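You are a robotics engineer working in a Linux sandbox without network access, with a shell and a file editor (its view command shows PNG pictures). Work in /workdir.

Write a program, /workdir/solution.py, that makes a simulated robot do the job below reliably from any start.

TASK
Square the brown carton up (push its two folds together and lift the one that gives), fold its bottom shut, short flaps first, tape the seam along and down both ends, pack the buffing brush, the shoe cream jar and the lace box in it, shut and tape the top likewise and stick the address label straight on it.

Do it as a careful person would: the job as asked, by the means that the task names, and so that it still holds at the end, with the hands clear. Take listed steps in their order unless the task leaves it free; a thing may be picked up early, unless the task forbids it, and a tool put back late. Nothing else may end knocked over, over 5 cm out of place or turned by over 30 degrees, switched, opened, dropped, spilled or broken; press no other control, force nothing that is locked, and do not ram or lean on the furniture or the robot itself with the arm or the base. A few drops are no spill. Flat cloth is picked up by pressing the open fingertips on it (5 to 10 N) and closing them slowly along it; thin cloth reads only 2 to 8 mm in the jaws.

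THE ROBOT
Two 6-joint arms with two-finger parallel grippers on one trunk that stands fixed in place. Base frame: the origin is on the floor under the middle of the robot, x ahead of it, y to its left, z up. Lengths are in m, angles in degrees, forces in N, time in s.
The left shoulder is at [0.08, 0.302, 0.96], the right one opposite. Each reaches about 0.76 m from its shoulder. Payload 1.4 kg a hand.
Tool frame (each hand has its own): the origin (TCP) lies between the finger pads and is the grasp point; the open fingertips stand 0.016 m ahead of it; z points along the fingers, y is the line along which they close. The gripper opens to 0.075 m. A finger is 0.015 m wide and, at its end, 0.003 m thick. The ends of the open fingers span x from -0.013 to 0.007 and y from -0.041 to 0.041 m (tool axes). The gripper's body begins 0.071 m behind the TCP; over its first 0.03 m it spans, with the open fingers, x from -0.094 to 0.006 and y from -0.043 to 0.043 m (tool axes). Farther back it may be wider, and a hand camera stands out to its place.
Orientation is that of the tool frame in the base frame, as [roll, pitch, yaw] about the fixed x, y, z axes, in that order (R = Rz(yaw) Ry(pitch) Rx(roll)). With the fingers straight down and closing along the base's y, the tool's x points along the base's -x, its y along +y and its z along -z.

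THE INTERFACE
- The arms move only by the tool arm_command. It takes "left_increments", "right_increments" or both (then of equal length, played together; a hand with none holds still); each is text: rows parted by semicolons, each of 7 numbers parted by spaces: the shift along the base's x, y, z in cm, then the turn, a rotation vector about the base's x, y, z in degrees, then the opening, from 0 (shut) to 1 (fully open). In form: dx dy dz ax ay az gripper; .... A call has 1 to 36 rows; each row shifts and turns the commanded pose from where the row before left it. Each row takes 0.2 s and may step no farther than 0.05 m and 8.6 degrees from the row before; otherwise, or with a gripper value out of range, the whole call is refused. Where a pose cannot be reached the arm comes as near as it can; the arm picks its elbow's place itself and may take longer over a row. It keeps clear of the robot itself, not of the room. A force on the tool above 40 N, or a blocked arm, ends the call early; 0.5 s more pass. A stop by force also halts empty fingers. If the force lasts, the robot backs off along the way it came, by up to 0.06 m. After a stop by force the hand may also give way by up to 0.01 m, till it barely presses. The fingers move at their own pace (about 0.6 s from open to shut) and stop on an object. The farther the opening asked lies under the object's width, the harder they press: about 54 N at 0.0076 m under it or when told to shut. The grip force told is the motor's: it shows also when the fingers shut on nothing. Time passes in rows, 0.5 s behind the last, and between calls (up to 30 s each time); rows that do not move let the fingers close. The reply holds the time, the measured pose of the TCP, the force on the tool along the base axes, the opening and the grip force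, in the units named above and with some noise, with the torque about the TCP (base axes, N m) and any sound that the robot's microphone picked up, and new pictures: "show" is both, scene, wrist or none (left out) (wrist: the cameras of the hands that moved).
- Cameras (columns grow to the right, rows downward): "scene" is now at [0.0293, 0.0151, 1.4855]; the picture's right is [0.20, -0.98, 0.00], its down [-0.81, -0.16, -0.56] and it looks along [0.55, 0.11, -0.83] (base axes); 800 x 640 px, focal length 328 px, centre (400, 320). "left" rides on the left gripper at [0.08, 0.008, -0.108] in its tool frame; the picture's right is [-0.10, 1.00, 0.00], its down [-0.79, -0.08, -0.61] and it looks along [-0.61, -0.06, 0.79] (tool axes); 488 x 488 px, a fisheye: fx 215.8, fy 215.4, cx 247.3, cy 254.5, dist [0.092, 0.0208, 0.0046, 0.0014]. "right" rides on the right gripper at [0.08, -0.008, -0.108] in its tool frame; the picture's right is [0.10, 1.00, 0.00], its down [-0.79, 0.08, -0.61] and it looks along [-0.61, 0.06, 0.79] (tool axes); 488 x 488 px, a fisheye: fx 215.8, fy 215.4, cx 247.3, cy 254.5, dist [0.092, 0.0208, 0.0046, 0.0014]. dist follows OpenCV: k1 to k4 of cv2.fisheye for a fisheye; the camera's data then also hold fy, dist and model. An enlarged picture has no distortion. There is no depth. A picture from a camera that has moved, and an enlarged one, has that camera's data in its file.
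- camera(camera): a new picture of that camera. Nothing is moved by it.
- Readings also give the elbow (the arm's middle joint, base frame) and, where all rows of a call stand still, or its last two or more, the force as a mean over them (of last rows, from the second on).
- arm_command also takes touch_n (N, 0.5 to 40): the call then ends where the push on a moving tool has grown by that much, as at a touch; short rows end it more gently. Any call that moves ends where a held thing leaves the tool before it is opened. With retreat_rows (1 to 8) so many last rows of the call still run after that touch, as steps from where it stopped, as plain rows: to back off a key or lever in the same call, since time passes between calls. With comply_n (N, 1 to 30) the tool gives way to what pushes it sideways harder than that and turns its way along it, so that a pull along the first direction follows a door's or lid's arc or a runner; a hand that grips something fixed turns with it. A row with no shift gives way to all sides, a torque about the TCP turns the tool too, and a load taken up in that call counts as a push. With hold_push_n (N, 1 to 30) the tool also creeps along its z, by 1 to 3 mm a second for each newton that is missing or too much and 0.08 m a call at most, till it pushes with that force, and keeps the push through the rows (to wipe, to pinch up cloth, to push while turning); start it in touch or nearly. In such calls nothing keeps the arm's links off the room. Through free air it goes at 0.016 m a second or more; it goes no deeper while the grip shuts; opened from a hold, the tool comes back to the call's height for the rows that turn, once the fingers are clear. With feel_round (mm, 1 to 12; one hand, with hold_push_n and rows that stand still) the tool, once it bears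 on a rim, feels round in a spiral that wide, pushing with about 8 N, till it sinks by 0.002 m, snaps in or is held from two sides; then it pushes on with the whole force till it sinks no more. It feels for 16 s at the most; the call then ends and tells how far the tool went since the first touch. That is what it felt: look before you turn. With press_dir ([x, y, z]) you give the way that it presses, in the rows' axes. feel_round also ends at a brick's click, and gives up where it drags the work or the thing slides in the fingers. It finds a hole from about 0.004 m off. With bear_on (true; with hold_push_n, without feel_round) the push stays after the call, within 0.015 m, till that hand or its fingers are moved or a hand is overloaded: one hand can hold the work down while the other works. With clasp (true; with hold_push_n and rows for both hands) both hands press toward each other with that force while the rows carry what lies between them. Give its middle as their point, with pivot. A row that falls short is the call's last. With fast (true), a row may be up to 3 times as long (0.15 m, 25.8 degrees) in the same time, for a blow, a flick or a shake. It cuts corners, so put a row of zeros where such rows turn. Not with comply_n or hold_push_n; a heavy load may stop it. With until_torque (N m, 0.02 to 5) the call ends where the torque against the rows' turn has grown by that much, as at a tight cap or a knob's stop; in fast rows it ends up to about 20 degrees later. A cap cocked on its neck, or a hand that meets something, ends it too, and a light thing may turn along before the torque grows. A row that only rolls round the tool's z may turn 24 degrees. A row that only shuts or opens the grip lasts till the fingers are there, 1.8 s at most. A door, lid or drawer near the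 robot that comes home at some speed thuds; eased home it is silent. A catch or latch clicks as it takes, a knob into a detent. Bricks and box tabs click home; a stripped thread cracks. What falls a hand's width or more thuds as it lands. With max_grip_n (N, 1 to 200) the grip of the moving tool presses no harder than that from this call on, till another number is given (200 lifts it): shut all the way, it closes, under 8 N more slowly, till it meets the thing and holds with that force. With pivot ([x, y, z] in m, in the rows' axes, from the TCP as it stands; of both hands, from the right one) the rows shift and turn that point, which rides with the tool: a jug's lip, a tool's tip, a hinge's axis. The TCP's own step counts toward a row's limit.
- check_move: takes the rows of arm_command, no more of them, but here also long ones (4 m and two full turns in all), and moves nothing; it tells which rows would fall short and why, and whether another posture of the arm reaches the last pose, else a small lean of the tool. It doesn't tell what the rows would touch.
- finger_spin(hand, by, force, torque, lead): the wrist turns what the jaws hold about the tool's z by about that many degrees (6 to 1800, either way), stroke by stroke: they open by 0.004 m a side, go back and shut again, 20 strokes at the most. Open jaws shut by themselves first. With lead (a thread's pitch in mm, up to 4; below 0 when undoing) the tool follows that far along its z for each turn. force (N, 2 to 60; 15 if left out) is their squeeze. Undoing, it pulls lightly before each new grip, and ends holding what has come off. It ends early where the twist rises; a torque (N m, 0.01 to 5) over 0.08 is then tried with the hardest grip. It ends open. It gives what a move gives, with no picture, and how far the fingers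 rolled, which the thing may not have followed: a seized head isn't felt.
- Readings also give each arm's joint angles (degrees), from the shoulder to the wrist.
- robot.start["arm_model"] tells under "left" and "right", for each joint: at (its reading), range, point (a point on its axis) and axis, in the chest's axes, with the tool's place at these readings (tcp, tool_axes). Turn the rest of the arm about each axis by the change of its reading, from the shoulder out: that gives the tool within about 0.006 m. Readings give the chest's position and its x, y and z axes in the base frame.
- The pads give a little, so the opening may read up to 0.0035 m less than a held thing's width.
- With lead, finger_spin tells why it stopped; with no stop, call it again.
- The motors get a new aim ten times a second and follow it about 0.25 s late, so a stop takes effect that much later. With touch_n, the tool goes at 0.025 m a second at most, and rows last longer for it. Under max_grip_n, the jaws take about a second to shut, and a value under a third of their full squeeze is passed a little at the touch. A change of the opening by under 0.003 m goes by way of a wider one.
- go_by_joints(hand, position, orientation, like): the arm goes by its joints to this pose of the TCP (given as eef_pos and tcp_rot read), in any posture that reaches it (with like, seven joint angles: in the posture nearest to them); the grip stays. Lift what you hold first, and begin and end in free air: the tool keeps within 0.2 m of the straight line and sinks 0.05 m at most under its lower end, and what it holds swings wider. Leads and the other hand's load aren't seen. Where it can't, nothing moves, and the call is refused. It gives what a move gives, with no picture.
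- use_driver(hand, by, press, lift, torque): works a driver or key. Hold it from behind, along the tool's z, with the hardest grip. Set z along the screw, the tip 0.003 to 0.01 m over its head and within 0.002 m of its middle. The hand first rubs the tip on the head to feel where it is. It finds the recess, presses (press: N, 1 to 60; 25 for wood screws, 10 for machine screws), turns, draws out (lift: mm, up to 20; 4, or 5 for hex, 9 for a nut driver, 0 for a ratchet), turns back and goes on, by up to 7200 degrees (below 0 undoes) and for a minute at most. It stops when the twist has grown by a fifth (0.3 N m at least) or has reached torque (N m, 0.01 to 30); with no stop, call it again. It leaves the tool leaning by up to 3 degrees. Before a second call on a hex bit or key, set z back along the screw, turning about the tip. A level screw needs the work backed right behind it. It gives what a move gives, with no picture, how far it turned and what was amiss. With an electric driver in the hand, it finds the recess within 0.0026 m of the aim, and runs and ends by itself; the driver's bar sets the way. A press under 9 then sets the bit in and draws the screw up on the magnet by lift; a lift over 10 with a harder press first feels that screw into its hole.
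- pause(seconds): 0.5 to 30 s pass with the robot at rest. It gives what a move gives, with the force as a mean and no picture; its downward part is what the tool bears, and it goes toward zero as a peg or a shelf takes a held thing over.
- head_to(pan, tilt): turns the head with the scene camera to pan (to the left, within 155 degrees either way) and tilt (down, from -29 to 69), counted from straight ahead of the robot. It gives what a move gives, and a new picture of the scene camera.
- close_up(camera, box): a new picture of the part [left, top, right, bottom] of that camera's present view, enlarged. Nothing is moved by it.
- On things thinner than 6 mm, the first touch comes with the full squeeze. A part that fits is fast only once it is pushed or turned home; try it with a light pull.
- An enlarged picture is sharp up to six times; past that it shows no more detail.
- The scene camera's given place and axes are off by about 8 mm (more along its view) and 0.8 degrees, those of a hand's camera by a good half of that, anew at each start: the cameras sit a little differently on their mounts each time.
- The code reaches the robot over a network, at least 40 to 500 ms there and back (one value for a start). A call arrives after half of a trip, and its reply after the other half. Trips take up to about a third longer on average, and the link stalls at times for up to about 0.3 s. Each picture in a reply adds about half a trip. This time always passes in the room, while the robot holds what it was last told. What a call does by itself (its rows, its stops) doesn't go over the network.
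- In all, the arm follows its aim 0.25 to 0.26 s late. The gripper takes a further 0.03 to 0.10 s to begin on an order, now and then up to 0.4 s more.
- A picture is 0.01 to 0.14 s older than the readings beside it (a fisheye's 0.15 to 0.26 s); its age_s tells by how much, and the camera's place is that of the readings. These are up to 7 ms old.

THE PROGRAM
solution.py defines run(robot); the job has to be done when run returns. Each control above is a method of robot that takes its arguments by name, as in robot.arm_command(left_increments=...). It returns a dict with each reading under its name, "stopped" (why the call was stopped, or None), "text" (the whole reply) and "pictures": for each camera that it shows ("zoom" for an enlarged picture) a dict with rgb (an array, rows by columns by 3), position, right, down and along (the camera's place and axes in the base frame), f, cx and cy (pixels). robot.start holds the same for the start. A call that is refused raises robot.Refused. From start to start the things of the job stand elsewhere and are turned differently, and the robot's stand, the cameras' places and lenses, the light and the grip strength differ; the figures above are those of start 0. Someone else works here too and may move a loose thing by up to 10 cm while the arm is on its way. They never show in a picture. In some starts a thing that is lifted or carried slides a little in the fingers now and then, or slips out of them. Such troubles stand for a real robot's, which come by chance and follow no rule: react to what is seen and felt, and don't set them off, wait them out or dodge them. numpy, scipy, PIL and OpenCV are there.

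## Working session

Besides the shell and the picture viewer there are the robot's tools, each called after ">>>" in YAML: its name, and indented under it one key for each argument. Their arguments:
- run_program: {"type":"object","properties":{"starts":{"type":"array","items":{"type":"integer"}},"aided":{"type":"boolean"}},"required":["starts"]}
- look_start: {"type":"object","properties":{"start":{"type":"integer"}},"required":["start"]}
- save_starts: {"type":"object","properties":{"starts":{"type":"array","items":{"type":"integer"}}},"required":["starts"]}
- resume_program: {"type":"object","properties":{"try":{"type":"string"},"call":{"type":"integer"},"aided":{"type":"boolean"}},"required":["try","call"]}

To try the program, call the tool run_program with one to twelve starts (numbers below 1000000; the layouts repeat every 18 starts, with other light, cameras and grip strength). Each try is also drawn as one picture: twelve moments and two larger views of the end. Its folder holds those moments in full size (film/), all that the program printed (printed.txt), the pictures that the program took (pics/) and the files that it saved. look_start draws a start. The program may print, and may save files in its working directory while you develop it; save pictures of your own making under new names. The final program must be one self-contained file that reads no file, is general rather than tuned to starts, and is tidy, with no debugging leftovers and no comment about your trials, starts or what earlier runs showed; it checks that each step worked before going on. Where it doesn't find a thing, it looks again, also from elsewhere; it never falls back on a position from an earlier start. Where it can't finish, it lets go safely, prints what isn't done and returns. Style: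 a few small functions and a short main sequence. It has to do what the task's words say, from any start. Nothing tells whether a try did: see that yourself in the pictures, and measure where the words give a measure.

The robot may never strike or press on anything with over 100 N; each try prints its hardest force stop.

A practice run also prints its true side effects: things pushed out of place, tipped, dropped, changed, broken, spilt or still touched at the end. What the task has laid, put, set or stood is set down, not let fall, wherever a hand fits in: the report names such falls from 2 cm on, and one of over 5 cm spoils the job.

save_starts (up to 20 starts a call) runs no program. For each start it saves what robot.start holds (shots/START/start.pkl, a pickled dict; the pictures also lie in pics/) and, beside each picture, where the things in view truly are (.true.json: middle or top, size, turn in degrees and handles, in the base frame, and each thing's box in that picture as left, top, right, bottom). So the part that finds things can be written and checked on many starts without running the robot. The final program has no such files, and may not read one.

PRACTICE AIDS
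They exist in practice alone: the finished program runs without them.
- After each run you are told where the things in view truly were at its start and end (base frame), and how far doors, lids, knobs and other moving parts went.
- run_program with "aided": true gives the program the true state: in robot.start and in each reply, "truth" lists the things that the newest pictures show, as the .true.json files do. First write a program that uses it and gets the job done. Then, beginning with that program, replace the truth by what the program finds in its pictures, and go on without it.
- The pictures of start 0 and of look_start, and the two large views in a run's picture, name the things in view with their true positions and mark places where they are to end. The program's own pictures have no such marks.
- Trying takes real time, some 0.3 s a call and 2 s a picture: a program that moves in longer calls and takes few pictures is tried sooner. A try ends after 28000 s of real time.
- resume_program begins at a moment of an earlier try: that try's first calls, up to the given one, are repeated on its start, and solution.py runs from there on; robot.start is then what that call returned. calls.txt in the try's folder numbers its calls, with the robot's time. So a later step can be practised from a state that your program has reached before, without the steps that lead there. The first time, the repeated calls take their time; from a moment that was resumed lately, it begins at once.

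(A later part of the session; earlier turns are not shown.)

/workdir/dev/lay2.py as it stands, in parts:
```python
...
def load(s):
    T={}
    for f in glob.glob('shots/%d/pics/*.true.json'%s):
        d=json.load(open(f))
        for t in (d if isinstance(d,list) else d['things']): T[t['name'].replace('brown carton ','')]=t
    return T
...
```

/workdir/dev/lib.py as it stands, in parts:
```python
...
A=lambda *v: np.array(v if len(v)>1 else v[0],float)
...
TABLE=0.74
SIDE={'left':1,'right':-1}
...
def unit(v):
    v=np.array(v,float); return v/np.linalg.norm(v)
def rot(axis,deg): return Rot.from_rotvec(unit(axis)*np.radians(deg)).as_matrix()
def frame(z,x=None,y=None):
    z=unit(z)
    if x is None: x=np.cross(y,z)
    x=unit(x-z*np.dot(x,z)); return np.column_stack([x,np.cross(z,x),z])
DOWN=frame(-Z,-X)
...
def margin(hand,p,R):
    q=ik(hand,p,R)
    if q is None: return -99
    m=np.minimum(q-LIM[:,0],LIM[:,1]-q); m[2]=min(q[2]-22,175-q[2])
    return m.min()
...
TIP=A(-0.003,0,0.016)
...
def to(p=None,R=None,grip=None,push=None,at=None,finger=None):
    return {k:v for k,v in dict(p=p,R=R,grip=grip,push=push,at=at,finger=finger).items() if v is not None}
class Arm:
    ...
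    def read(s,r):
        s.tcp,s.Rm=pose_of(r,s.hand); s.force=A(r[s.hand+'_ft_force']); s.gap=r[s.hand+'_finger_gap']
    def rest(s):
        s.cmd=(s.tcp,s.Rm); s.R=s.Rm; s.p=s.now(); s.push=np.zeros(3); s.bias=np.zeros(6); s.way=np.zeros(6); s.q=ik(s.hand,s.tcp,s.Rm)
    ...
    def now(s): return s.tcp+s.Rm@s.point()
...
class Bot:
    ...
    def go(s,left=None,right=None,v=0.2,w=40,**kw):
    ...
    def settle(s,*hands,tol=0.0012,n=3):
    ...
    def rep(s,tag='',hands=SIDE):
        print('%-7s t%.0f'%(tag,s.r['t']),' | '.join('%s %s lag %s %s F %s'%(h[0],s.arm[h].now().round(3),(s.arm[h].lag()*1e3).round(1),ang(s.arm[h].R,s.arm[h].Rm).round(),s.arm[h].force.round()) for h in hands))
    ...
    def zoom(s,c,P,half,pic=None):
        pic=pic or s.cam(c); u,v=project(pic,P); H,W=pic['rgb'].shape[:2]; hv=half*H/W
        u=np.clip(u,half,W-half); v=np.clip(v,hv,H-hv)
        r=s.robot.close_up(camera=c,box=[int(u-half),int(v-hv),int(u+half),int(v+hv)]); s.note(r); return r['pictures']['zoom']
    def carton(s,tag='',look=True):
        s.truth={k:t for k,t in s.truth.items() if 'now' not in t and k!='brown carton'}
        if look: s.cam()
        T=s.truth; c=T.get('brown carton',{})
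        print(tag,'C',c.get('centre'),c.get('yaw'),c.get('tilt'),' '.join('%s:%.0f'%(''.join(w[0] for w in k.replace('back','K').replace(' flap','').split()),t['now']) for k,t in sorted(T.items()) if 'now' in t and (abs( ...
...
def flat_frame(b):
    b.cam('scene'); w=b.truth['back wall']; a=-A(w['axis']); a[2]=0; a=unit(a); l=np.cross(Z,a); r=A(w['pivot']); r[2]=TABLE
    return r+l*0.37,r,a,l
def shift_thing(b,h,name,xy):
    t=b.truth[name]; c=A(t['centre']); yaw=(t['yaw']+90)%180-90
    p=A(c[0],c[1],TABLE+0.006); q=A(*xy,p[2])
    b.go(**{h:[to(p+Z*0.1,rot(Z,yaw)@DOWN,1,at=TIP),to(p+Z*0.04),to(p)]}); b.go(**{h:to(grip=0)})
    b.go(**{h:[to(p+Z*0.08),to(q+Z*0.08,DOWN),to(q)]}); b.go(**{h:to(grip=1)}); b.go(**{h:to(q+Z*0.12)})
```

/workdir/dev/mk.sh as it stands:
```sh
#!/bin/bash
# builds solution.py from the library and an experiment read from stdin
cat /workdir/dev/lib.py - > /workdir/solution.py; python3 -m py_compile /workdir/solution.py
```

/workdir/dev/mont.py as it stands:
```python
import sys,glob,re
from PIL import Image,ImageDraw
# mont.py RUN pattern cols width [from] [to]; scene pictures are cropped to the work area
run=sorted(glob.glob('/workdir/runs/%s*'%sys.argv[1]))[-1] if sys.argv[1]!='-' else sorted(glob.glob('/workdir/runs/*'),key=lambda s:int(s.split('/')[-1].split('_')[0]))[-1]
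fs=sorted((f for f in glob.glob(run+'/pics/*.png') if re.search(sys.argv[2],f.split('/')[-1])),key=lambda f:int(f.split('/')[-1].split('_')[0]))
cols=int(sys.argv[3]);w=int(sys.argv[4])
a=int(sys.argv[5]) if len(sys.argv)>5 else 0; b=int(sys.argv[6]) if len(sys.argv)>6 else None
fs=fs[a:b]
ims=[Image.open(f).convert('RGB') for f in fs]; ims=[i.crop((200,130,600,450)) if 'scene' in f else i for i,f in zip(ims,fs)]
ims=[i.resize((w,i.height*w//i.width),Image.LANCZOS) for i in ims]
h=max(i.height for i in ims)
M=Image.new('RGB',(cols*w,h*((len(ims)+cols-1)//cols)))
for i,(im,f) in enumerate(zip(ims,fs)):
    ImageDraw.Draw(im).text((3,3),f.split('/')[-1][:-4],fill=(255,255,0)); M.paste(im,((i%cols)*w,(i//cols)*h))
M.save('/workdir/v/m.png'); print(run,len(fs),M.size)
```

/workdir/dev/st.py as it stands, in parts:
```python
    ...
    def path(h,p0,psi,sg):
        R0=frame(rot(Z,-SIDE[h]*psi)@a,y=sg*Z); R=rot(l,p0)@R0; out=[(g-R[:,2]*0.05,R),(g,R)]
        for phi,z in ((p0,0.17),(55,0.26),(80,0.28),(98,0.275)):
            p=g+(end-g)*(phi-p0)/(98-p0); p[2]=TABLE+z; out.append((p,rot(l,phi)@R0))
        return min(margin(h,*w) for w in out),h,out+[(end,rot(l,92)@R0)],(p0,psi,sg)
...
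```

View /workdir/start0/pics/000_scene.png

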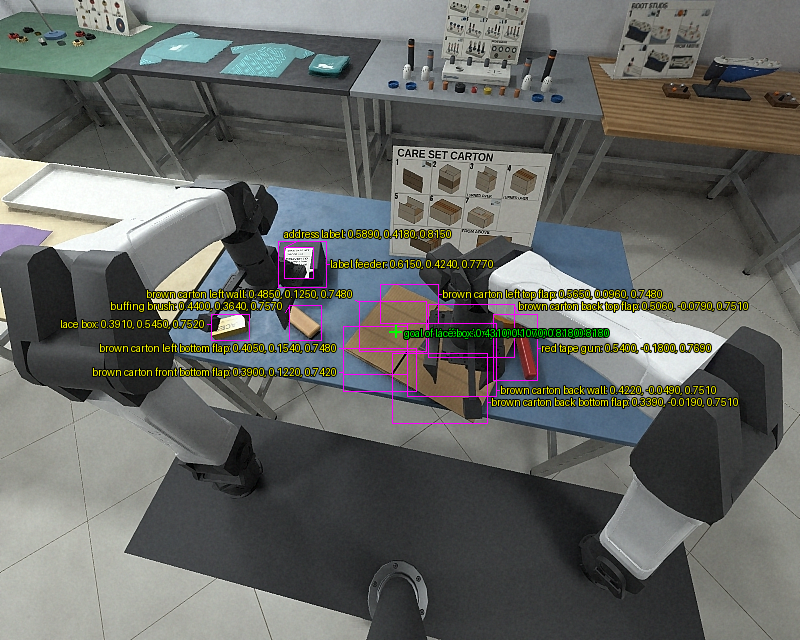

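```bash
cd /workdir; ls runs/025_start14 runs/025_start14/pics runs/025_start14/film; tail -30 runs/025_start14/printed.txt; python3 -c "
import json
for t in json.load(open('shots/14/pics/000_scene.true.json')) if isinstance(json.load(open('shots/14/pics/000_scene.true.json')),list) else json.load(open('shots/14/pics/000_scene.true.json')).values(): print(t)
"
```

```text
runs/025_start14:
calls.txt
film
film.png
pics
printed.txt
solution.py

runs/025_start14/film:
00_48s.png
01_57s.png
02_60s.png
03_66s.png
04_69s.png
05_71s.png
06_71s.png
07_74s.png
08_77s.png
09_83s.png
10_83s.png
11_84s.png

runs/025_start14/pics:
043_scene.json
043_scene.png
046_left.json
046_left.png
048_scene.json
048_scene.png
050_scene.json
050_scene.png
052_scene.json
052_scene.png
054_scene.json
054_scene.png
059_scene.json
059_scene.png
grip C None None None Kb:-16 Kw:170 lt:-2 lw:10 rt:1 rw:10
mid C [0.348, 0.014, 0.825] -91.0 41 Kb:-10 Kw:147 lt:-1 lw:33 rt:1 rw:33
hang C [0.347, 0.047, 0.868] -90.0 83 Kb:-10 Kw:159 ft:2 lw:21 rt:1 rw:21
down C [0.358, 0.044, 0.866] -90.0 89 Kb:3 Kw:161 ft:3 lw:19 rb:-2 rt:1 rw:19
        t76 l [ 0.395 -0.046  0.987] lag [ 0.1  7.7 -5.3] [ 2.  4. -2.] F [ 5. -3.  8.] | r [ 0.3   -0.351  0.955] lag [ 0.1  1.1 -5.2] [-1.  1. -0.] F [3. 0. 0.]
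stands C [0.38, 0.051, 0.866] -91.0 90 Kb:-3 Kw:144 lt:-1 lw:36 rb:-1 rt:1 rw:36
{'left': array([0.428, 0.101, 0.951]), 'right': array([ 0.422, -0.121,  0.951])} [ 0.5822 -0.8131  0.    ]
[-99, -10, -1, -9, 3, -5]
!! limit left [22.0819 21.9726 69.251  89.1763 90.4    -9.5812] [0.3616 0.1863 1.02  ]
!! limit left [ 25.5173  30.3764  56.9219  93.1017  90.4    -13.9166] [0.3837 0.1579 1.02  ]
!! limit left [ 28.4295  41.5481  38.546  100.3058  90.4    -18.7751] [0.4059 0.1294 1.02  ]
!! limit right [17.5861 28.9181 61.4985 89.9834 90.4    64.2908] [ 0.405  -0.1537  1.01  ]
Traceback (most recent call last):
  File "solution.py", line 194, in run
    shear(b,135)
    ~~~~~^^^^^^^
  File "solution.py", line 186, in shear
    b.go(**{h:[to(P[h]+Z*0.04,R0,0.6,at=(-0.003,0,0)),to(P[h])] for h in SIDE},w=60); b.go(to(grip=0),to(grip=0)); b.rep('gripped')
    ~~~~^^^^^^^^^^^^^^^^^^^^^^^^^^^^^^^^^^^^^^^^^^^^^^^^^^^^^^^^^^^^^^^^^^^^^^^^^^^^
  File "solution.py", line 108, in go
    rows[h].append(a.row())
                   ~~~~~^^
  File "solution.py", line 78, in row
    if q is None: raise RuntimeError('%s out of reach %s'%(s.hand,s.p))
                  ^^^^^^^^^^^^^^^^^^^^^^^^^^^^^^^^^^^^^^^^^^^^^^^^^^^^^
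RuntimeError: left out of reach [0.428 0.101 1.02 ]
0.0
[{'name': 'buffing brush', 'centre': [0.392, 0.166, 0.757], 'size': [0.12, 0.042, 0.034], 'yaw': -3.0, 'tilt': 0, 'foot_top_z': [0.74, 0.774], 'box': [278, 321, 300, 369]}, {'name': 'brown carton inside', 'top': [0.372, -0.023, 0.818], 'size': [0.208, 0.138], 'yaw': -85.0}, {'name': 'shoe cream jar', 'centre': [0.402, -0.534, 0.76], 'size': [0.052, 0.052, 0.041], 'yaw': -166.0, 'tilt': 0, 'foot_top_z': [0.74, 0.781], 'box': [559, 291, 565, 306]}, {'name': 'lace box', 'centre': [0.396, 0.291, 0.752], 'size': [0.085, 0.045, 0.024], 'yaw': 132.0, 'tilt': 0, 'foot_top_z': [0.74, 0.764], 'box': [212, 338, 252, 369]}, {'name': 'address label', 'centre': [0.518, 0.237, 0.815], 'size': [0.076, 0.114, 0.0], 'yaw': -98.0, 'tilt': 0, 'foot_top_z': [0.814, 0.816]}, {'name': 'brown carton back bottom flap', 'centre': [0.341, -0.176, 0.751], 'handles': [[0.314, -0.214, 0.751]], 'moves': 'turns', 'axis': [0.08, -1.0, 0.0], 'pivot': [0.379, -0.173, 0.751], 'now': 0.0, 'shut_open': [90.0, 0.0], 'box': [391, 320, 487, 368]}, {'name': 'brown carton front bottom flap', 'centre': [0.328, -0.027, 0.742], 'handles': [[0.295, 0.006, 0.742]], 'moves': 'turns', 'axis': [-0.08, 1.0, 0.0], 'pivot': [0.366, -0.023, 0.742], 'now': 0.0, 'shut_open': [90.0, 0.0], 'box': [333, 340, 425, 385]}, {'name': 'brown carton left bottom flap', 'centre': [0.329, 0.009, 0.748], 'handles': [[0.301, -0.018, 0.749]], 'moves': 'turns', 'axis': [0.08, -1.0, 0.03], 'pivot': [0.367, 0.012, 0.748], 'now': 0.0, 'shut_open': [90.0, 0.0], 'box': [327, 338, 395, 383]}, {'name': 'brown carton back wall', 'centre': [0.429, -0.169, 0.751], 'moves': 'turns', 'axis': [-1.0, -0.08, 0.0], 'pivot': [0.439, -0.278, 0.749], 'now': 178.0, 'shut_open': [90.0, 0.0], 'box': [382, 285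, 477, 339]}, {'name': 'brown carton left wall', 'centre': [0.413, 0.016, 0.748], 'moves': 'turns', 'axis': [-1.0, -0.08, 0.0], 'pivot': [0.42, -0.059, 0.749], 'now': 2.0, 'shut_open': [90.0, 0.0], 'box': [320, 305, 388, 353]}, {'name': 'brown carton back top flap', 'centre': [0.518, -0.161, 0.751], 'handles': [[0.547, -0.158, 0.751]], 'moves': 'turns', 'axis': [-0.08, 1.0, 0.0], 'pivot': [0.48, -0.164, 0.751], 'now': 0.0, 'shut_open': [90.0, 0.0], 'box': [386, 263, 462, 301]}, {'name': 'brown carton front top flap', 'centre': [0.505, -0.012, 0.742], 'handles': [[0.535, -0.009, 0.742]], 'moves': 'turns', 'axis': [0.08, -1.0, 0.0], 'pivot': [0.467, -0.015, 0.742], 'now': 0.0, 'shut_open': [90.0, 0.0]}, {'name': 'brown carton left top flap', 'centre': [0.498, 0.023, 0.748], 'handles': [[0.528, 0.026, 0.748]], 'moves': 'turns', 'axis': [-0.08, 1.0, -0.03], 'pivot': [0.46, 0.02, 0.748], 'now': 0.0, 'shut_open': [90.0, 0.0], 'box': [321, 280, 377, 318]}, {'name': 'label feeder', 'centre': [0.543, 0.233, 0.777], 'size': [0.12, 0.118, 0.075], 'yaw': -98.0, 'tilt': 0, 'foot_top_z': [0.74, 0.815], 'box': [224, 263, 237, 301]}, {'name': 'red tape gun', 'centre': [0.556, -0.381, 0.769], 'size': [0.307, 0.125, 0.058], 'yaw': 8.0, 'tilt': 0, 'foot_top_z': [0.74, 0.798], 'handles': [[0.465, -0.411, 0.769]], 'box': [466, 239, 534, 305]}, {'name': 'leaflet', 'centre': [0.736, -0.05, 0.873], 'size': [0.42, 0.193, 0.265], 'yaw': -89.0, 'tilt': 0, 'foot_top_z': [0.74, 1.005], 'box': [260, 119, 444, 264]}]
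```

```bash
cd /workdir; sed -n '/^def run/,$p' runs/023_start14/solution.py; cat runs/023_start14/printed.txt | cut -c1-220 | tail -32
```

```text
def run(robot):
    b=Bot(robot)
    b.go(to(A(0.36,0.25,0.9),DOWN,1),to(A(0.36,-0.35,0.9),DOWN,1))
    shift_thing(b,'left','buffing brush',(0.36,0.43))
    a,l,z0=crack(b)
    if b.truth['left wall']['now']<10: return
    swing(b,a,l,z0)
    robot.pause(seconds=8); b.carton('later')
over    t16 l [0.397 0.102 0.768] lag [ 1.8 -2.6 -2.8] [0. 0. 0.] F [0. 1. 1.] | r [ 0.427 -0.291  0.763] lag [ 3.1  0.6 -3.3] [0. 0. 0.] F [-2.  0.  2.]
settled t17 l [0.397 0.101 0.763] lag [ 1.9 -1.8  2.3] [-0. -0.  0.] F [-4.  1.  0.] | r [ 0.427 -0.29   0.758] lag [ 3.2 -0.6  2. ] [-0. -1.  0.] F [-3.  0. -1.]
down    t19 l [0.397 0.099 0.747] lag [  1.3  -0.4 -11.7] [ 0. -1. -1.] F [-4.  4. 12.] | r [ 0.43 -0.29  0.74] lag [ -0.1  -0.5 -11.8] [-0.  0.  0.] F [-2. -1.  9.]
hover   t20 l [0.397 0.101 0.747] lag [ 0.2 -1.6  0.2] [-0. -1. -1.] F [0. 1. 8.] | r [ 0.431 -0.29   0.744] lag [-0.8 -0.8  4.1] [-0. -0. -0.] F [ 2. -0. -2.]
hover   t23 l [0.397 0.101 0.747] lag [ 0.2 -1.5  0.1] [-0. -1. -1.] F [2. 1. 7.] | r [ 0.43  -0.29   0.748] lag [ 0.4 -0.7  0.8] [-0. -0. -0.] F [-0. -0. -2.]
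touch   t26 l [0.397 0.101 0.747] lag [ 0.3 -1.6  0.1] [-0. -1. -1.] F [2. 1. 7.] | r [ 0.428 -0.261  0.748] lag [-1.5 14.9  0.6] [2. 1. 0.] F [ 4. -4.  0.]
pushed  t28 l [0.396 0.095 0.749] lag [ 1.4  6.2 -2.8] [ 1. -1. -0.] F [-2. 19.  8.] | r [ 0.422 -0.254  0.752] lag [ 6.3 -7.1 -4.2] [-0. -1. -1.] F [ -3. -20.   1.]
lifted  t31 l [0.396 0.095 0.749] lag [ 1.4  5.9 -2.7] [ 1. -1. -0.] F [-1. 18.  7.] | r [ 0.416 -0.234  0.82 ] lag [  5.1 -13.9 -22.6] [-3. -1. -0.] F [  1. -20.   8.]
shrink 12.5 C [0.414, -0.003, 0.742] -87.0 0 Kw:149 lw:31
27 C [0.414, -0.002, 0.742] -87.0 0 Kw:149 lw:31
closed  t36 l [0.396 0.095 0.755] lag [ 0.8  5.8 -8.2] [1. 1. 2.] F [-4.  8. 14.] | r [ 0.411 -0.241  0.817] lag [ 5.4  3.  -5.1] [ 1. -0. -0.] F [  1. -15.   2.]
55 C None None None Kw:178 lw:2
90 C None None None Kw:84 lw:96 rw:96
        t42 l [0.394 0.1   0.747] lag [ 2.8  0.7 -0.6] [1. 0. 1.] F [ 0.  4. 10.] | r [ 0.404 -0.105  0.893] lag [ 1.9 -0.2  0.5] [ 0. -0. -0.] F [-4. -3. -0.]
end C [0.406, -0.017, 0.743] -89.0 1 Kw:74 lt:6 lw:106 rw:106
        t44 l [0.394 0.1   0.747] lag [ 2.8  0.7 -0.6] [1. 0. 1.] F [ 0.  4. 10.] | r [ 0.398 -0.087  0.889] lag [5.4 8.3 2. ] [ 2. -1.  0.] F [-6. -7.  0.]
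free C [0.41, -0.008, 0.742] -87.0 0 Kw:132 lt:1 lw:48 rw:48
later C [0.41, -0.008, 0.742] -87.0 0 Kw:132 lt:1 lw:48 rw:48
```

```bash
cd /workdir; cat > dev/sq.py <<'E'
def crack(b,hR=0.0088,force=24,dx=-0.01):
    L,R=b.L,b.R; fl,fr,a,l=flat_frame(b); fl=fl+a*dx; fr=fr+a*dx
    RL,RR=rot(a,-38)@frame(-Z,-a),rot(a,20)@frame(-Z,-a)
    pl,pr=fl+l*0.009,fr-l*0.012
    b.go([to(pl+Z*0.09,RL,1,at=TIP,finger=1),to(pl+Z*0.025)],[to(pr+Z*0.09,RR,1,at=TIP,finger=-1),to(pr+Z*0.02)]); b.settle('left','right',n=1)
    b.go(to(pl-Z*0.005),to(pr-Z*0.012),v=0.04)
    z0=R.now()[2]; pl=L.now()
    b.go(to(pl,push=-Z*6),to(A(*pr[:2],z0+hR)),v=0.05); b.settle('right',tol=0.0008)
    b.go(right=to(R.p+l*0.045),v=0.03)
    b.go(to(L.now(),push=-Z*6-l*(force-6)),to(R.now(),push=l*force))
    s0=np.linalg.norm(L.now()-R.now())
    b.go(right=to(R.now()+Z*0.045+l*0.006),v=0.03)
    shrink=s0-np.linalg.norm(L.now()-R.now()); b.carton('shrink %.1f'%(shrink*1e3))
    return a,l,z0
def swing(b,a,l,z0,end=145):
    L,R=b.L,b.R; t=R.now(); th0=np.arcsin((t[2]-z0-0.0037)/0.15); O=t+0.15*(np.cos(th0)*l-np.sin(th0)*Z)
    def arc(th,inward,along):
        th=np.radians(th); e=-np.cos(th)*l+np.sin(th)*Z; tan=np.sin(th)*l+np.cos(th)*Z
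        return to(O+0.15*e,push=-e*inward+tan*along)
    b.go(to(push=-Z*6-l*8),arc(27,14,3),v=0.05)
    b.go(to(grip=0))
    b.go([to(push=-Z*6-l*4)],[arc(40,8,3),arc(55,6,3),arc(70,4,3),arc(80,3,3),arc(90,2,2)],v=0.06); b.carton('90'); b.rep()
    b.go(right=to(R.p-Z*0.024,push=l*1.5-Z*4),v=0.04); b.carton('top'); b.rep(); b.zoom('scene',O+Z*0.07+l*0.1,130,b.last)
    b.go(to(L.now()+l*0.03+Z*0.04,push=0),v=0.08); b.go(to(L.p+Z*0.15+l*0.08)); b.carton('left off')
    top=R.now()
    def over(th,slide=0): th=np.radians(th); return to(top+0.15*(-np.cos(th)*l+(np.sin(th)-1)*Z)-l*slide,push=-Z*3)
    b.go(right=[over(105),over(120)],v=0.06); b.carton('120'); b.rep()
    b.go(right=[over(130,0.025),over(end,0.06)],v=0.06); b.carton('end'); b.rep(); b.zoom('scene',O+Z*0.07+l*0.1,130,b.last)
    b.go(right=[over(130,0.06),over(115,0.06),over(100,0.06)],v=0.06); b.carton('back'); b.rep()
    b.go(right=to(R.p+Z*0.06-l*0.03,push=0),v=0.06); b.carton('free')
    return O
E
(cat dev/sq.py; cat <<'E'
def run(robot):
    b=Bot(robot)
    b.go(to(A(0.36,0.25,0.9),DOWN,1),to(A(0.36,-0.35,0.9),DOWN,1))
    shift_thing(b,'left','buffing brush',(0.36,0.43))
    a,l,z0=crack(b)
    swing(b,a,l,z0)
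    b.go(to(A(0.3,0.33,0.97),DOWN,1),to(A(0.3,-0.33,0.97),DOWN,1)); b.carton('later')
E
) | dev/mk.sh
```

```text
(no output)
```

>>> run_program:
  starts: [14]
  aided: true

```text
start 14: the program ran to its end; ended at 62 s after 39 calls; force stops 0; side effects: none; picture: runs/026_start14/film.png
truly, at the start (base frame, m): buffing brush middle [0.392, 0.166, 0.757], turned -3.0 degrees; brown carton inside top [0.372, -0.023, 0.818], turned -85.0 degrees; shoe cream jar middle [0.402, -0.534, 0.76], turned -166.0 degrees; lace box middle [0.396, 0.291, 0.752], turned 132.0 degrees; address label middle [0.518, 0.237, 0.815], turned -98.0 degrees; brown carton back bottom flap middle [0.341, -0.176, 0.751], turned to 0.0 degrees (shut 90.0, open 0.0); brown carton front bottom flap middle [0.328, -0.027, 0.742], turned to 0.0 degrees (shut 90.0, open 0.0); brown carton left bottom flap middle [0.329, 0.009, 0.748], turned to 0.0 degrees (shut 90.0, open 0.0); brown carton back wall middle [0.429, -0.169, 0.751], turned to 178.0 degrees (shut 90.0, open 0.0); brown carton left wall middle [0.413, 0.016, 0.748], turned to 2.0 degrees (shut 90.0, open 0.0); brown carton back top flap middle [0.518, -0.161, 0.751], turned to 0.0 degrees (shut 90.0, open 0.0); brown carton front top flap middle [0.505, -0.012, 0.742], turned to 0.0 degrees (shut 90.0, open 0.0); brown carton left top flap middle [0.498, 0.023, 0.748], turned to 0.0 degrees (shut 90.0, open 0.0); label feeder middle [0.543, 0.233, 0.777], turned -98.0 degrees; red tape gun middle [0.556, -0.381, 0.769], turned 8.0 degrees; leaflet middle [0.736, -0.05, 0.873], turned -89.0 degrees
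truly, at the end (base frame, m): brown carton middle [0.403, -0.041, 0.742], turned -86.0 degrees; buffing brush middle [0.359, 0.426, 0.757], turned -6.0 degrees; brown carton inside top [0.358, -0.044, 0.818], turned -86.0 degrees; shoe cream jar middle [0.402, -0.534, 0.76], turned -166.0 degrees; lace box middle [0.396, 0.291, 0.752], turned 132.0 degrees; address label middle [0.516, 0.245, 0.815], turned -102.0 degrees; brown carton right bottom flap middle [0.326, -0.162, 0.818], turned to -0.0 degrees (shut 90.0, open 0.0); brown carton right wall middle [0.41, -0.156, 0.819], turned to 87.0 degrees (shut 90.0, open 0.0); brown carton back bottom flap middle [0.315, -0.054, 0.895], turned to 0.0 degrees (shut 90.0, open 0.0); brown carton back wall middle [0.403, -0.049, 0.895], turned to 93.0 degrees (shut 90.0, open 0.0); brown carton left bottom flap middle [0.311, 0.061, 0.819], turned to -0.1 degrees (shut 90.0, open 0.0); brown carton right top flap middle [0.495, -0.151, 0.818], turned to -0.0 degrees (shut 90.0, open 0.0); brown carton left wall middle [0.396, 0.067, 0.819], turned to 87.0 degrees (shut 90.0, open 0.0); label feeder middle [0.542, 0.239, 0.777], turned -102.0 degrees; brown carton back top flap middle [0.492, -0.043, 0.895], turned to 0.0 degrees (shut 90.0, open 0.0); brown carton left top flap middle [0.48, 0.072, 0.819], turned to 0.9 degrees (shut 90.0, open 0.0)
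truly, parts that move: brown carton back bottom flap turns from 90 (shut) to 0 (open) degrees: 0 at the start, 0 to 0 on the way, 0 at the end; brown carton front bottom flap turns from 90 (shut) to 0 (open) degrees: 0 at the start, 0 to 0.6 on the way, 0.2 at the end; brown carton left bottom flap turns from 90 (shut) to 0 (open) degrees: 0 at the start, -0.1 to 0 on the way, -0.1 at the end; brown carton back wall turns from 90 (shut) to 0 (open) degrees: 178 at the start, 45 to 178 on the way, 93 at the end; brown carton left wall turns from 90 (shut) to 0 (open) degrees: 2 at the start, 2 to 135 on the way, 87 at the end; brown carton back top flap turns from 90 (shut) to 0 (open) degrees: 0 at the start, 0 to 0 on the way, 0 at the end; brown carton front top flap turns from 90 (shut) to 0 (open) degrees: 0 at the start, 0 to 0 on the way, 0 at the end; brown carton left top flap turns from 90 (shut) to 0 (open) degrees: 0 at the start, 0 to 5.5 on the way, 0.9 at the end
shrink 9.4 C [0.413, -0.004, 0.742] -88.0 0 Kw:153 lw:27
90 C None None None Kw:86 lw:94
        t40 l [0.394 0.099 0.747] lag [ 3.1 -0.1  0.1] [0. 0. 1.] F [ 1.  5. 10.] | r [ 0.398 -0.112  0.894] lag [ 2.2  5.3 -0.4] [ 1. -0.  0.] F [-7. -6. -1.]
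top C [0.407, -0.01, 0.742] -89.0 0 Kw:80 lt:6 lw:100 rw:100
        t42 l [0.394 0.099 0.747] lag [ 3.  -0.   0.1] [0. 0. 1.] F [1. 5. 9.] | r [ 0.399 -0.097  0.89 ] lag [  0.6  -9.4 -20.9] [-3.  1.  0.] F [ 4. -1. 14.]
left off C [0.406, -0.009, 0.742] -89.0 0 Kw:78 lw:102 rw:102
120 C [0.405, -0.004, 0.742] -89.0 0 Kw:52 lw:128 rw:128
        t50 l [0.386 0.208 0.931] lag [-0.8  1.3  6. ] [-0. -1. -0.] F [ 0. -0. -1.] | r [ 0.393 -0.024  0.864] lag [-0.1  8.4  4.5] [2. 0. 0.] F [-6. -6. -0.]
end C [0.405, -0.008, 0.742] -88.0 0 Kw:45 lw:135 rw:135
        t52 l [0.386 0.208 0.931] lag [-0.9  1.2  5.8] [-0. -1. -0.] F [ 0. -0. -1.] | r [ 0.396 -0.017  0.85 ] lag [ -1.7 -10.7 -25.2] [-3.  0.  1.] F [ 4.  1. 15.]
back C [0.403, -0.041, 0.742] -86.0 0 Kw:76 lw:104 rw:104
        t56 l [0.386 0.208 0.931] lag [-1.2  1.1  5.5] [-0. -1. -0.] F [ 1. -1. -2.] | r [ 0.399 -0.118  0.889] lag [ 2.5 -5.7 -2.4] [-1. -0.  0.] F [3. 2. 4.]
free C [0.403, -0.041, 0.742] -86.0 0 Kw:93 lw:87 rw:87
later C [0.403, -0.041, 0.742] -86.0 0 Kw:93 lw:87 rw:87
```

```bash
cd /workdir; python3 dev/mont.py - zoom 2 500
```

```text
/workdir/runs/026_start14 2 (1000, 400)
```

View /workdir/v/m.png

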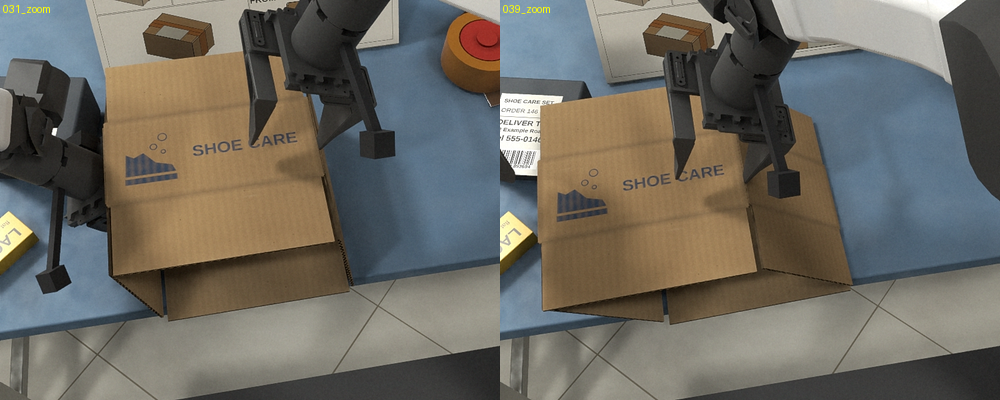

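```bash
cd /workdir; cat > /tmp/k1.py <<'E'
import sys; sys.path.insert(0,'dev')
from lib import *
def clasp_pose(h,C,l,phi,iota,sg):
    s=SIDE[h]; a=np.cross(l,Z); d=rot(l,phi)@a; y=rot(l,phi)@Z*sg
    z=np.cos(np.radians(iota))*d-s*l*np.sin(np.radians(iota))
    R=frame(z,y=y); return C+s*l*0.1136-R@TIP,R
for x in (0.38,0.42,0.46):
  for iota in (45,60,70,78):
    for sgn in (1,-1):
      ms=[]
      for phi in (-60,-45,-30,-15,0,30,60,90,105,120,135):
        ms.append(min(margin(h,*clasp_pose(h,A(x,0,0.87),Y,phi,iota,sgn*SIDE[h])) for h in SIDE))
      print(x,iota,sgn,np.round(ms).astype(int), clasp_pose('left',A(x,0,0.87),Y,0,iota,sgn)[1][:,0].round(1))
E
python3 /tmp/k1.py
```

```text
0.38 45 1 [-80 -78 -75 -67 -52   7  29  45  34  13  -8] [ 0.7  0.7 -0. ]
0.38 45 -1 [-83 -77 -68 -56 -37  15  21  21  21  19   1] [-0.7 -0.7  0. ]
0.38 60 1 [-79 -75 -70 -61 -45  10  28  29  27  21   1] [ 0.9  0.5 -0. ]
0.38 60 -1 [-79 -70 -58 -44 -25  23  25  25  25  26  10] [-0.9 -0.5  0. ]
0.38 70 1 [-78 -72 -65 -54 -38  14  22  19  17  16   8] [0.9 0.3 0. ]
0.38 70 -1 [-76 -64 -51 -35 -17  18  18  18  18  18  16] [-0.9 -0.3  0. ]
0.38 78 1 [-75 -68 -59 -47 -31  13  12  10  10   9   8] [1.  0.2 0. ]
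0.38 78 -1 [-72 -59 -45 -29 -11  10  10  10  10  10  10] [-1.  -0.2  0. ]
0.42 45 1 [-73 -70 -65 -56 -38  15  38  45  27   4 -24] [ 0.7  0.7 -0. ]
0.42 45 -1 [-75 -68 -58 -45 -26  24  22  22  22  12  -8] [-0.7 -0.7  0. ]
0.42 60 1 [-71 -67 -60 -49 -32  19  34  29  27  13  -9] [ 0.9  0.5 -0. ]
0.42 60 -1 [-71 -61 -49 -34 -15  27  26  25  26  20   2] [-0.9 -0.5  0. ]
0.42 70 1 [-69 -63 -55 -43 -26  22  21  19  17  16  -2] [0.9 0.3 0. ]
0.42 70 -1 [-67 -55 -42 -26  -8  18  18  18  18  18   8] [-0.9 -0.3  0. ]
0.42 78 1 [-67 -59 -49 -37 -20  13  12  10  10   9   5] [1.  0.2 0. ]
0.42 78 -1 [-63 -50 -36 -20  -3  10  10  10  10  10  10] [-1.  -0.2  0. ]
0.46 45 1 [-65 -62 -56 -45 -27  24  44  44  20 -10 -99] [ 0.7  0.7 -0. ]
0.46 45 -1 [-66 -59 -49 -35 -16  25  23  22  23   3 -21] [-0.7 -0.7  0. ]
0.46 60 1 [-63 -58 -51 -39 -22  28  33  29  27   3 -99] [ 0.9  0.5 -0. ]
0.46 60 -1 [-62 -52 -40 -25  -7  27  26  26  26  12  -7] [-0.9 -0.5  0. ]
0.46 70 1 [-61 -55 -46 -33 -16  23  21  18  17  10 -15] [0.9 0.3 0. ]
0.46 70 -1 [-58 -46 -33 -18   0  18  18  18  18  18   0] [-0.9 -0.3  0. ]
0.46 78 1 [-59 -51 -41 -28 -11  13  12  10  10   9  -6] [1.  0.2 0. ]
0.46 78 -1 [-54 -42 -28 -12   5  10  10  10  10  10   6] [-1.  -0.2  0. ]
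```

```bash
cd /workdir; cat dev/lay2.py | head -50; python3 dev/lay2.py | cut -c1-260
```

```text
import json,glob,numpy as np
from PIL import Image,ImageDraw
def load(s):
    T={}
    for f in glob.glob('shots/%d/pics/*.true.json'%s):
        d=json.load(open(f))
        for t in (d if isinstance(d,list) else d['things']): T[t['name'].replace('brown carton ','')]=t
    return T
def rect(c,sz,yaw):
    a=np.radians(yaw);u=np.array([np.cos(a),np.sin(a)]);v=np.array([-u[1],u[0]])
    return np.array([np.array(c[:2])+i*u*sz[0]/2+j*v*sz[1]/2 for i,j in((1,1),(1,-1),(-1,-1),(-1,1))])
S=420;M=Image.new('RGB',(3*500,6*260),'white');D=ImageDraw.Draw(M)
for s in range(18):
    T=load(s); w=T['back wall']; a=-np.array(w['axis'][:2]); l=np.array([-a[1],a[0]]); c=np.array(w['pivot'][:2])+l*0.185
    yaw=np.degrees(np.arctan2(a[1],a[0]))
    ox,oy=(s%3)*500+250,(s//3)*260+330
    P=lambda p:(ox-p[1]*S,oy-p[0]*S)
    D.polygon([P(p) for p in rect(c,(0.254,0.37),yaw)],outline='brown')
    D.polygon([P(p) for p in rect(c,(0.1,0.37),yaw)],outline='orange')
    out='%2d c %.3f %.3f yaw %4.0f |'%(s,*c,yaw)
    for k,col in(('red tape gun','red'),('label feeder','black'),('buffing brush','green'),('lace box','gold'),('shoe cream jar','blue')):
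        if k in T:
            t=T[k];D.polygon([P(p) for p in rect(t['centre'],t['size'],t['yaw'])],outline=col)
            out+=' %s %.2f %.2f %4.0f'%(k.split()[-1],*t['centre'][:2],t['yaw'])
    for x in(0.3,0.4,0.5,0.6,0.7): D.text(P((x,0.58)),str(x),fill='grey')
    D.ellipse([P((0.2,0))[0]-2,P((0.2,0))[1]-2,P((0.2,0))[0]+2,P((0.2,0))[1]+2],fill='grey')
    D.text((ox-240,oy-325),str(s),fill='red'); print(out)
M.save('v/a.png')
 0 c 0.448 0.022 yaw  -20 | gun 0.54 -0.18   12 feeder 0.61 0.42  -76 brush 0.44 0.36 -118 box 0.39 0.55  121 jar 0.56 -0.32   17
 1 c 0.432 -0.070 yaw   24 | gun 0.45 -0.33   -1 feeder 0.53 0.30  -75 brush 0.37 0.18    0 box 0.34 0.30 -146 jar 0.51 -0.47   24
 2 c 0.437 0.035 yaw   -0 | gun 0.46 -0.25   10 feeder 0.56 0.34  -90 brush 0.33 0.32 -153 box 0.33 0.42 -134 jar 0.34 -0.41  -11
 3 c 0.449 -0.011 yaw  -19 | gun 0.55 -0.23    6 brush 0.43 0.30  -14 box 0.48 0.46   92 jar 0.55 -0.39 -154
 4 c 0.387 0.035 yaw   -0 | gun 0.41 -0.25   10 feeder 0.51 0.34  -90 brush 0.29 0.29 -177 box 0.31 0.47  125 jar 0.42 -0.40  123
 5 c 0.488 -0.037 yaw  -13 | gun 0.61 -0.29    2 brush 0.43 0.24 -156 box 0.47 0.38   17 jar 0.43 -0.47  -97
 6 c 0.518 -0.003 yaw   77 | feeder 0.68 0.23  -76 brush 0.43 0.23   34 box 0.54 0.36  -15 jar 0.50 -0.24 -142
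 7 c 0.412 0.030 yaw    2 | gun 0.44 -0.26    1 feeder 0.45 0.34  -91 brush 0.28 0.29  -11 box 0.28 0.39 -175 jar 0.47 -0.39   88
 8 c 0.487 0.035 yaw   -0 | gun 0.51 -0.25   10 feeder 0.61 0.34  -90 brush 0.36 0.30  106 box 0.37 0.46  -25 jar 0.49 -0.44   90
 9 c 0.437 -0.065 yaw   -0 | gun 0.46 -0.35   10 feeder 0.56 0.23  -90 brush 0.32 0.20   94 box 0.37 0.33  157 jar 0.34 -0.49 -158
10 c 0.387 -0.065 yaw   -0 | gun 0.41 -0.35   10 feeder 0.51 0.23  -90 brush 0.27 0.21  -34 box 0.38 0.36  -94 jar 0.35 -0.53   30
11 c 0.387 -0.065 yaw   -0 | gun 0.41 -0.35   10 feeder 0.51 0.23  -90 brush 0.36 0.17 -159 box 0.29 0.37   67 jar 0.35 -0.52   86
12 c 0.387 -0.015 yaw   -0 | gun 0.41 -0.30   10 feeder 0.51 0.28  -90 brush 0.39 0.25  100 box 0.28 0.35  100 jar 0.42 -0.43   83
13 c 0.390 -0.101 yaw   -3 | gun 0.44 -0.36   15 feeder 0.52 0.19  -94 brush 0.35 0.16   52 box 0.33 0.32  134 jar 0.30 -0.53  -60
14 c 0.424 -0.093 yaw    5 | gun 0.56 -0.38    8 feeder 0.54 0.23  -98 brush 0.39 0.17   -3 box 0.40 0.29  132 jar 0.40 -0.53 -166
15 c 0.530 0.038 yaw   64 | gun 0.50 -0.18    4 brush 0.45 0.33    1 box 0.49 0.42 -110 jar 0.50 -0.30   28
16 c 0.478 -0.070 yaw    1 | gun 0.44 -0.33   10 brush 0.40 0.20  -44 box 0.41 0.34  -25 jar 0.33 -0.48 -180
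17 c 0.392 -0.024 yaw    6 | gun 0.43 -0.28    9 feeder 0.56 0.31  -59 brush 0.38 0.25  -26 box 0.43 0.38   83 jar 0.49 -0.42 -149
```

View /workdir/v/a.png

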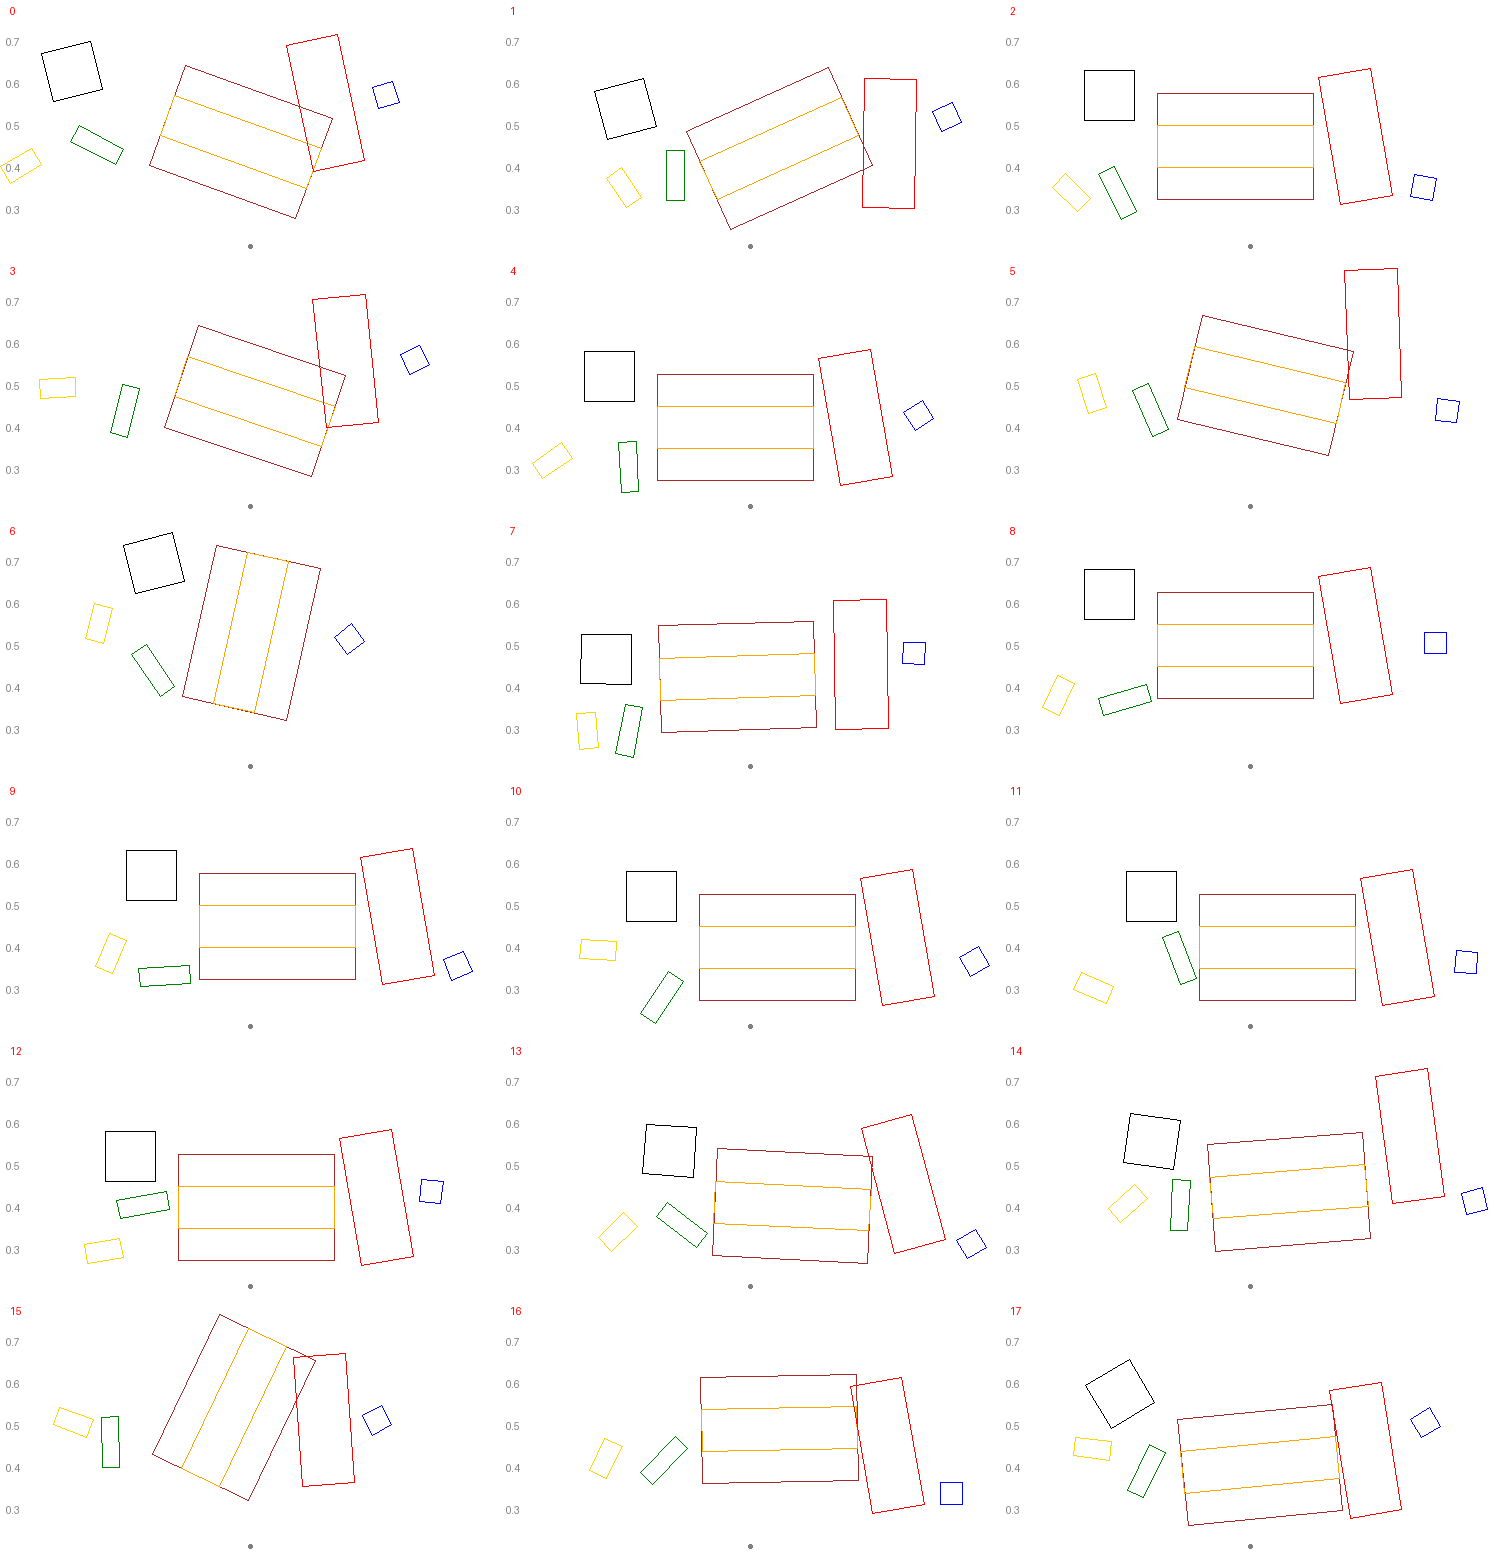

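```bash
cd /workdir; cat >> dev/lib.py <<'E'
def resync(b):
    for h,a in b.arm.items():
        b.r=b.robot.go_by_joints(hand=h,position=[float(x) for x in a.tcp],orientation=[float(x) for x in b.r[h+'_tcp_rot']])
        p,R=a.tcp,a.Rm; a.read(b.r); a.rest(); a.cmd=(p,R)
def park(b,**kw): b.go(to(A(0.3,0.33,0.97),DOWN,1,at=(0,0,0),push=0),to(A(0.3,-0.33,0.97),DOWN,1,at=(0,0,0),push=0),**kw)
def box_frame(b):
    """centre, long axis (to the left), axis (bottom to top) from the truth"""
    b.carton('box'); T=b.truth
    ws=[k for k in('back wall','left wall','right wall','front wall') if k in T]
    t=T['brown carton inside'] if 'brown carton inside' in T else None
    print({k:(T[k]['centre'],T[k].get('axis')) for k in ws},T.get('inside'))
E
cat > dev/tp.py <<'E'
def clasp_frame(h,l,phi,iota=62):
    s=SIDE[h]; R=rot(l,phi); i=np.radians(iota)
    return frame(np.cos(i)*R@np.cross(l,Z)-s*l*np.sin(i),y=-s*R@Z)
def tip(b,C,l,size,C1,l1,force=10,gap=1):
    """size: extent ahead and height before the quarter turn"""
    def poses(C,l,phi,out=0,push=0): return [to(C+s*l*(0.1136+out),clasp_frame(h,l,22+phi),gap,push=-s*l*push,at=TIP) for h,s in SIDE.items()]
    def go(*ps,**kw): b.go(*map(list,zip(*ps)),**kw)
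    C=A(*C[:2],TABLE+size[1]/2)
    go(poses(C+Z*0.09,l,15,0.05),poses(C,l,0,0.025),w=60); b.settle('left','right',n=1); b.rep('beside')
    go(poses(C,l,0),v=0.04); go(poses(C,l,0,0,force)); b.rep('clasp'); b.carton('clasp')
    path=[]
    for t in np.linspace(0,1,10):
        p=np.radians(90*t); z=TABLE+0.015+(size[0]*np.sin(p)+size[1]*np.cos(p))/2
        path.append(poses(A(*(C[:2]+(A(C1[:2])-C[:2])*t),z),unit(l+(l1-l)*t),90*t,0,force))
    go(*path[:6],v=0.1,w=30); b.carton('half'); b.rep()
    go(*path[6:],v=0.1,w=30); b.carton('turned'); b.rep()
    C=A(*C1[:2],TABLE+size[0]/2)
    go(poses(C-Z*0.003,l1,90,0,force),v=0.04); b.carton('down'); b.rep()
    go(poses(C,l1,90),poses(C,l1,90,0.03),v=0.06); go(poses(C+Z*0.05,l1,80,0.08)); b.carton('free')
E
(cat dev/tp.py; cat <<'E'
def run(robot):
    b=Bot(robot); resync(b); b.rep()
    l=rot(Z,4)@Y
    tip(b,A(0.403,-0.045),l,(0.254,0.157),A(0.42,-0.05),Y)
    park(b); b.carton('stands')
E
) | dev/mk.sh
```

```text
(no output)
```

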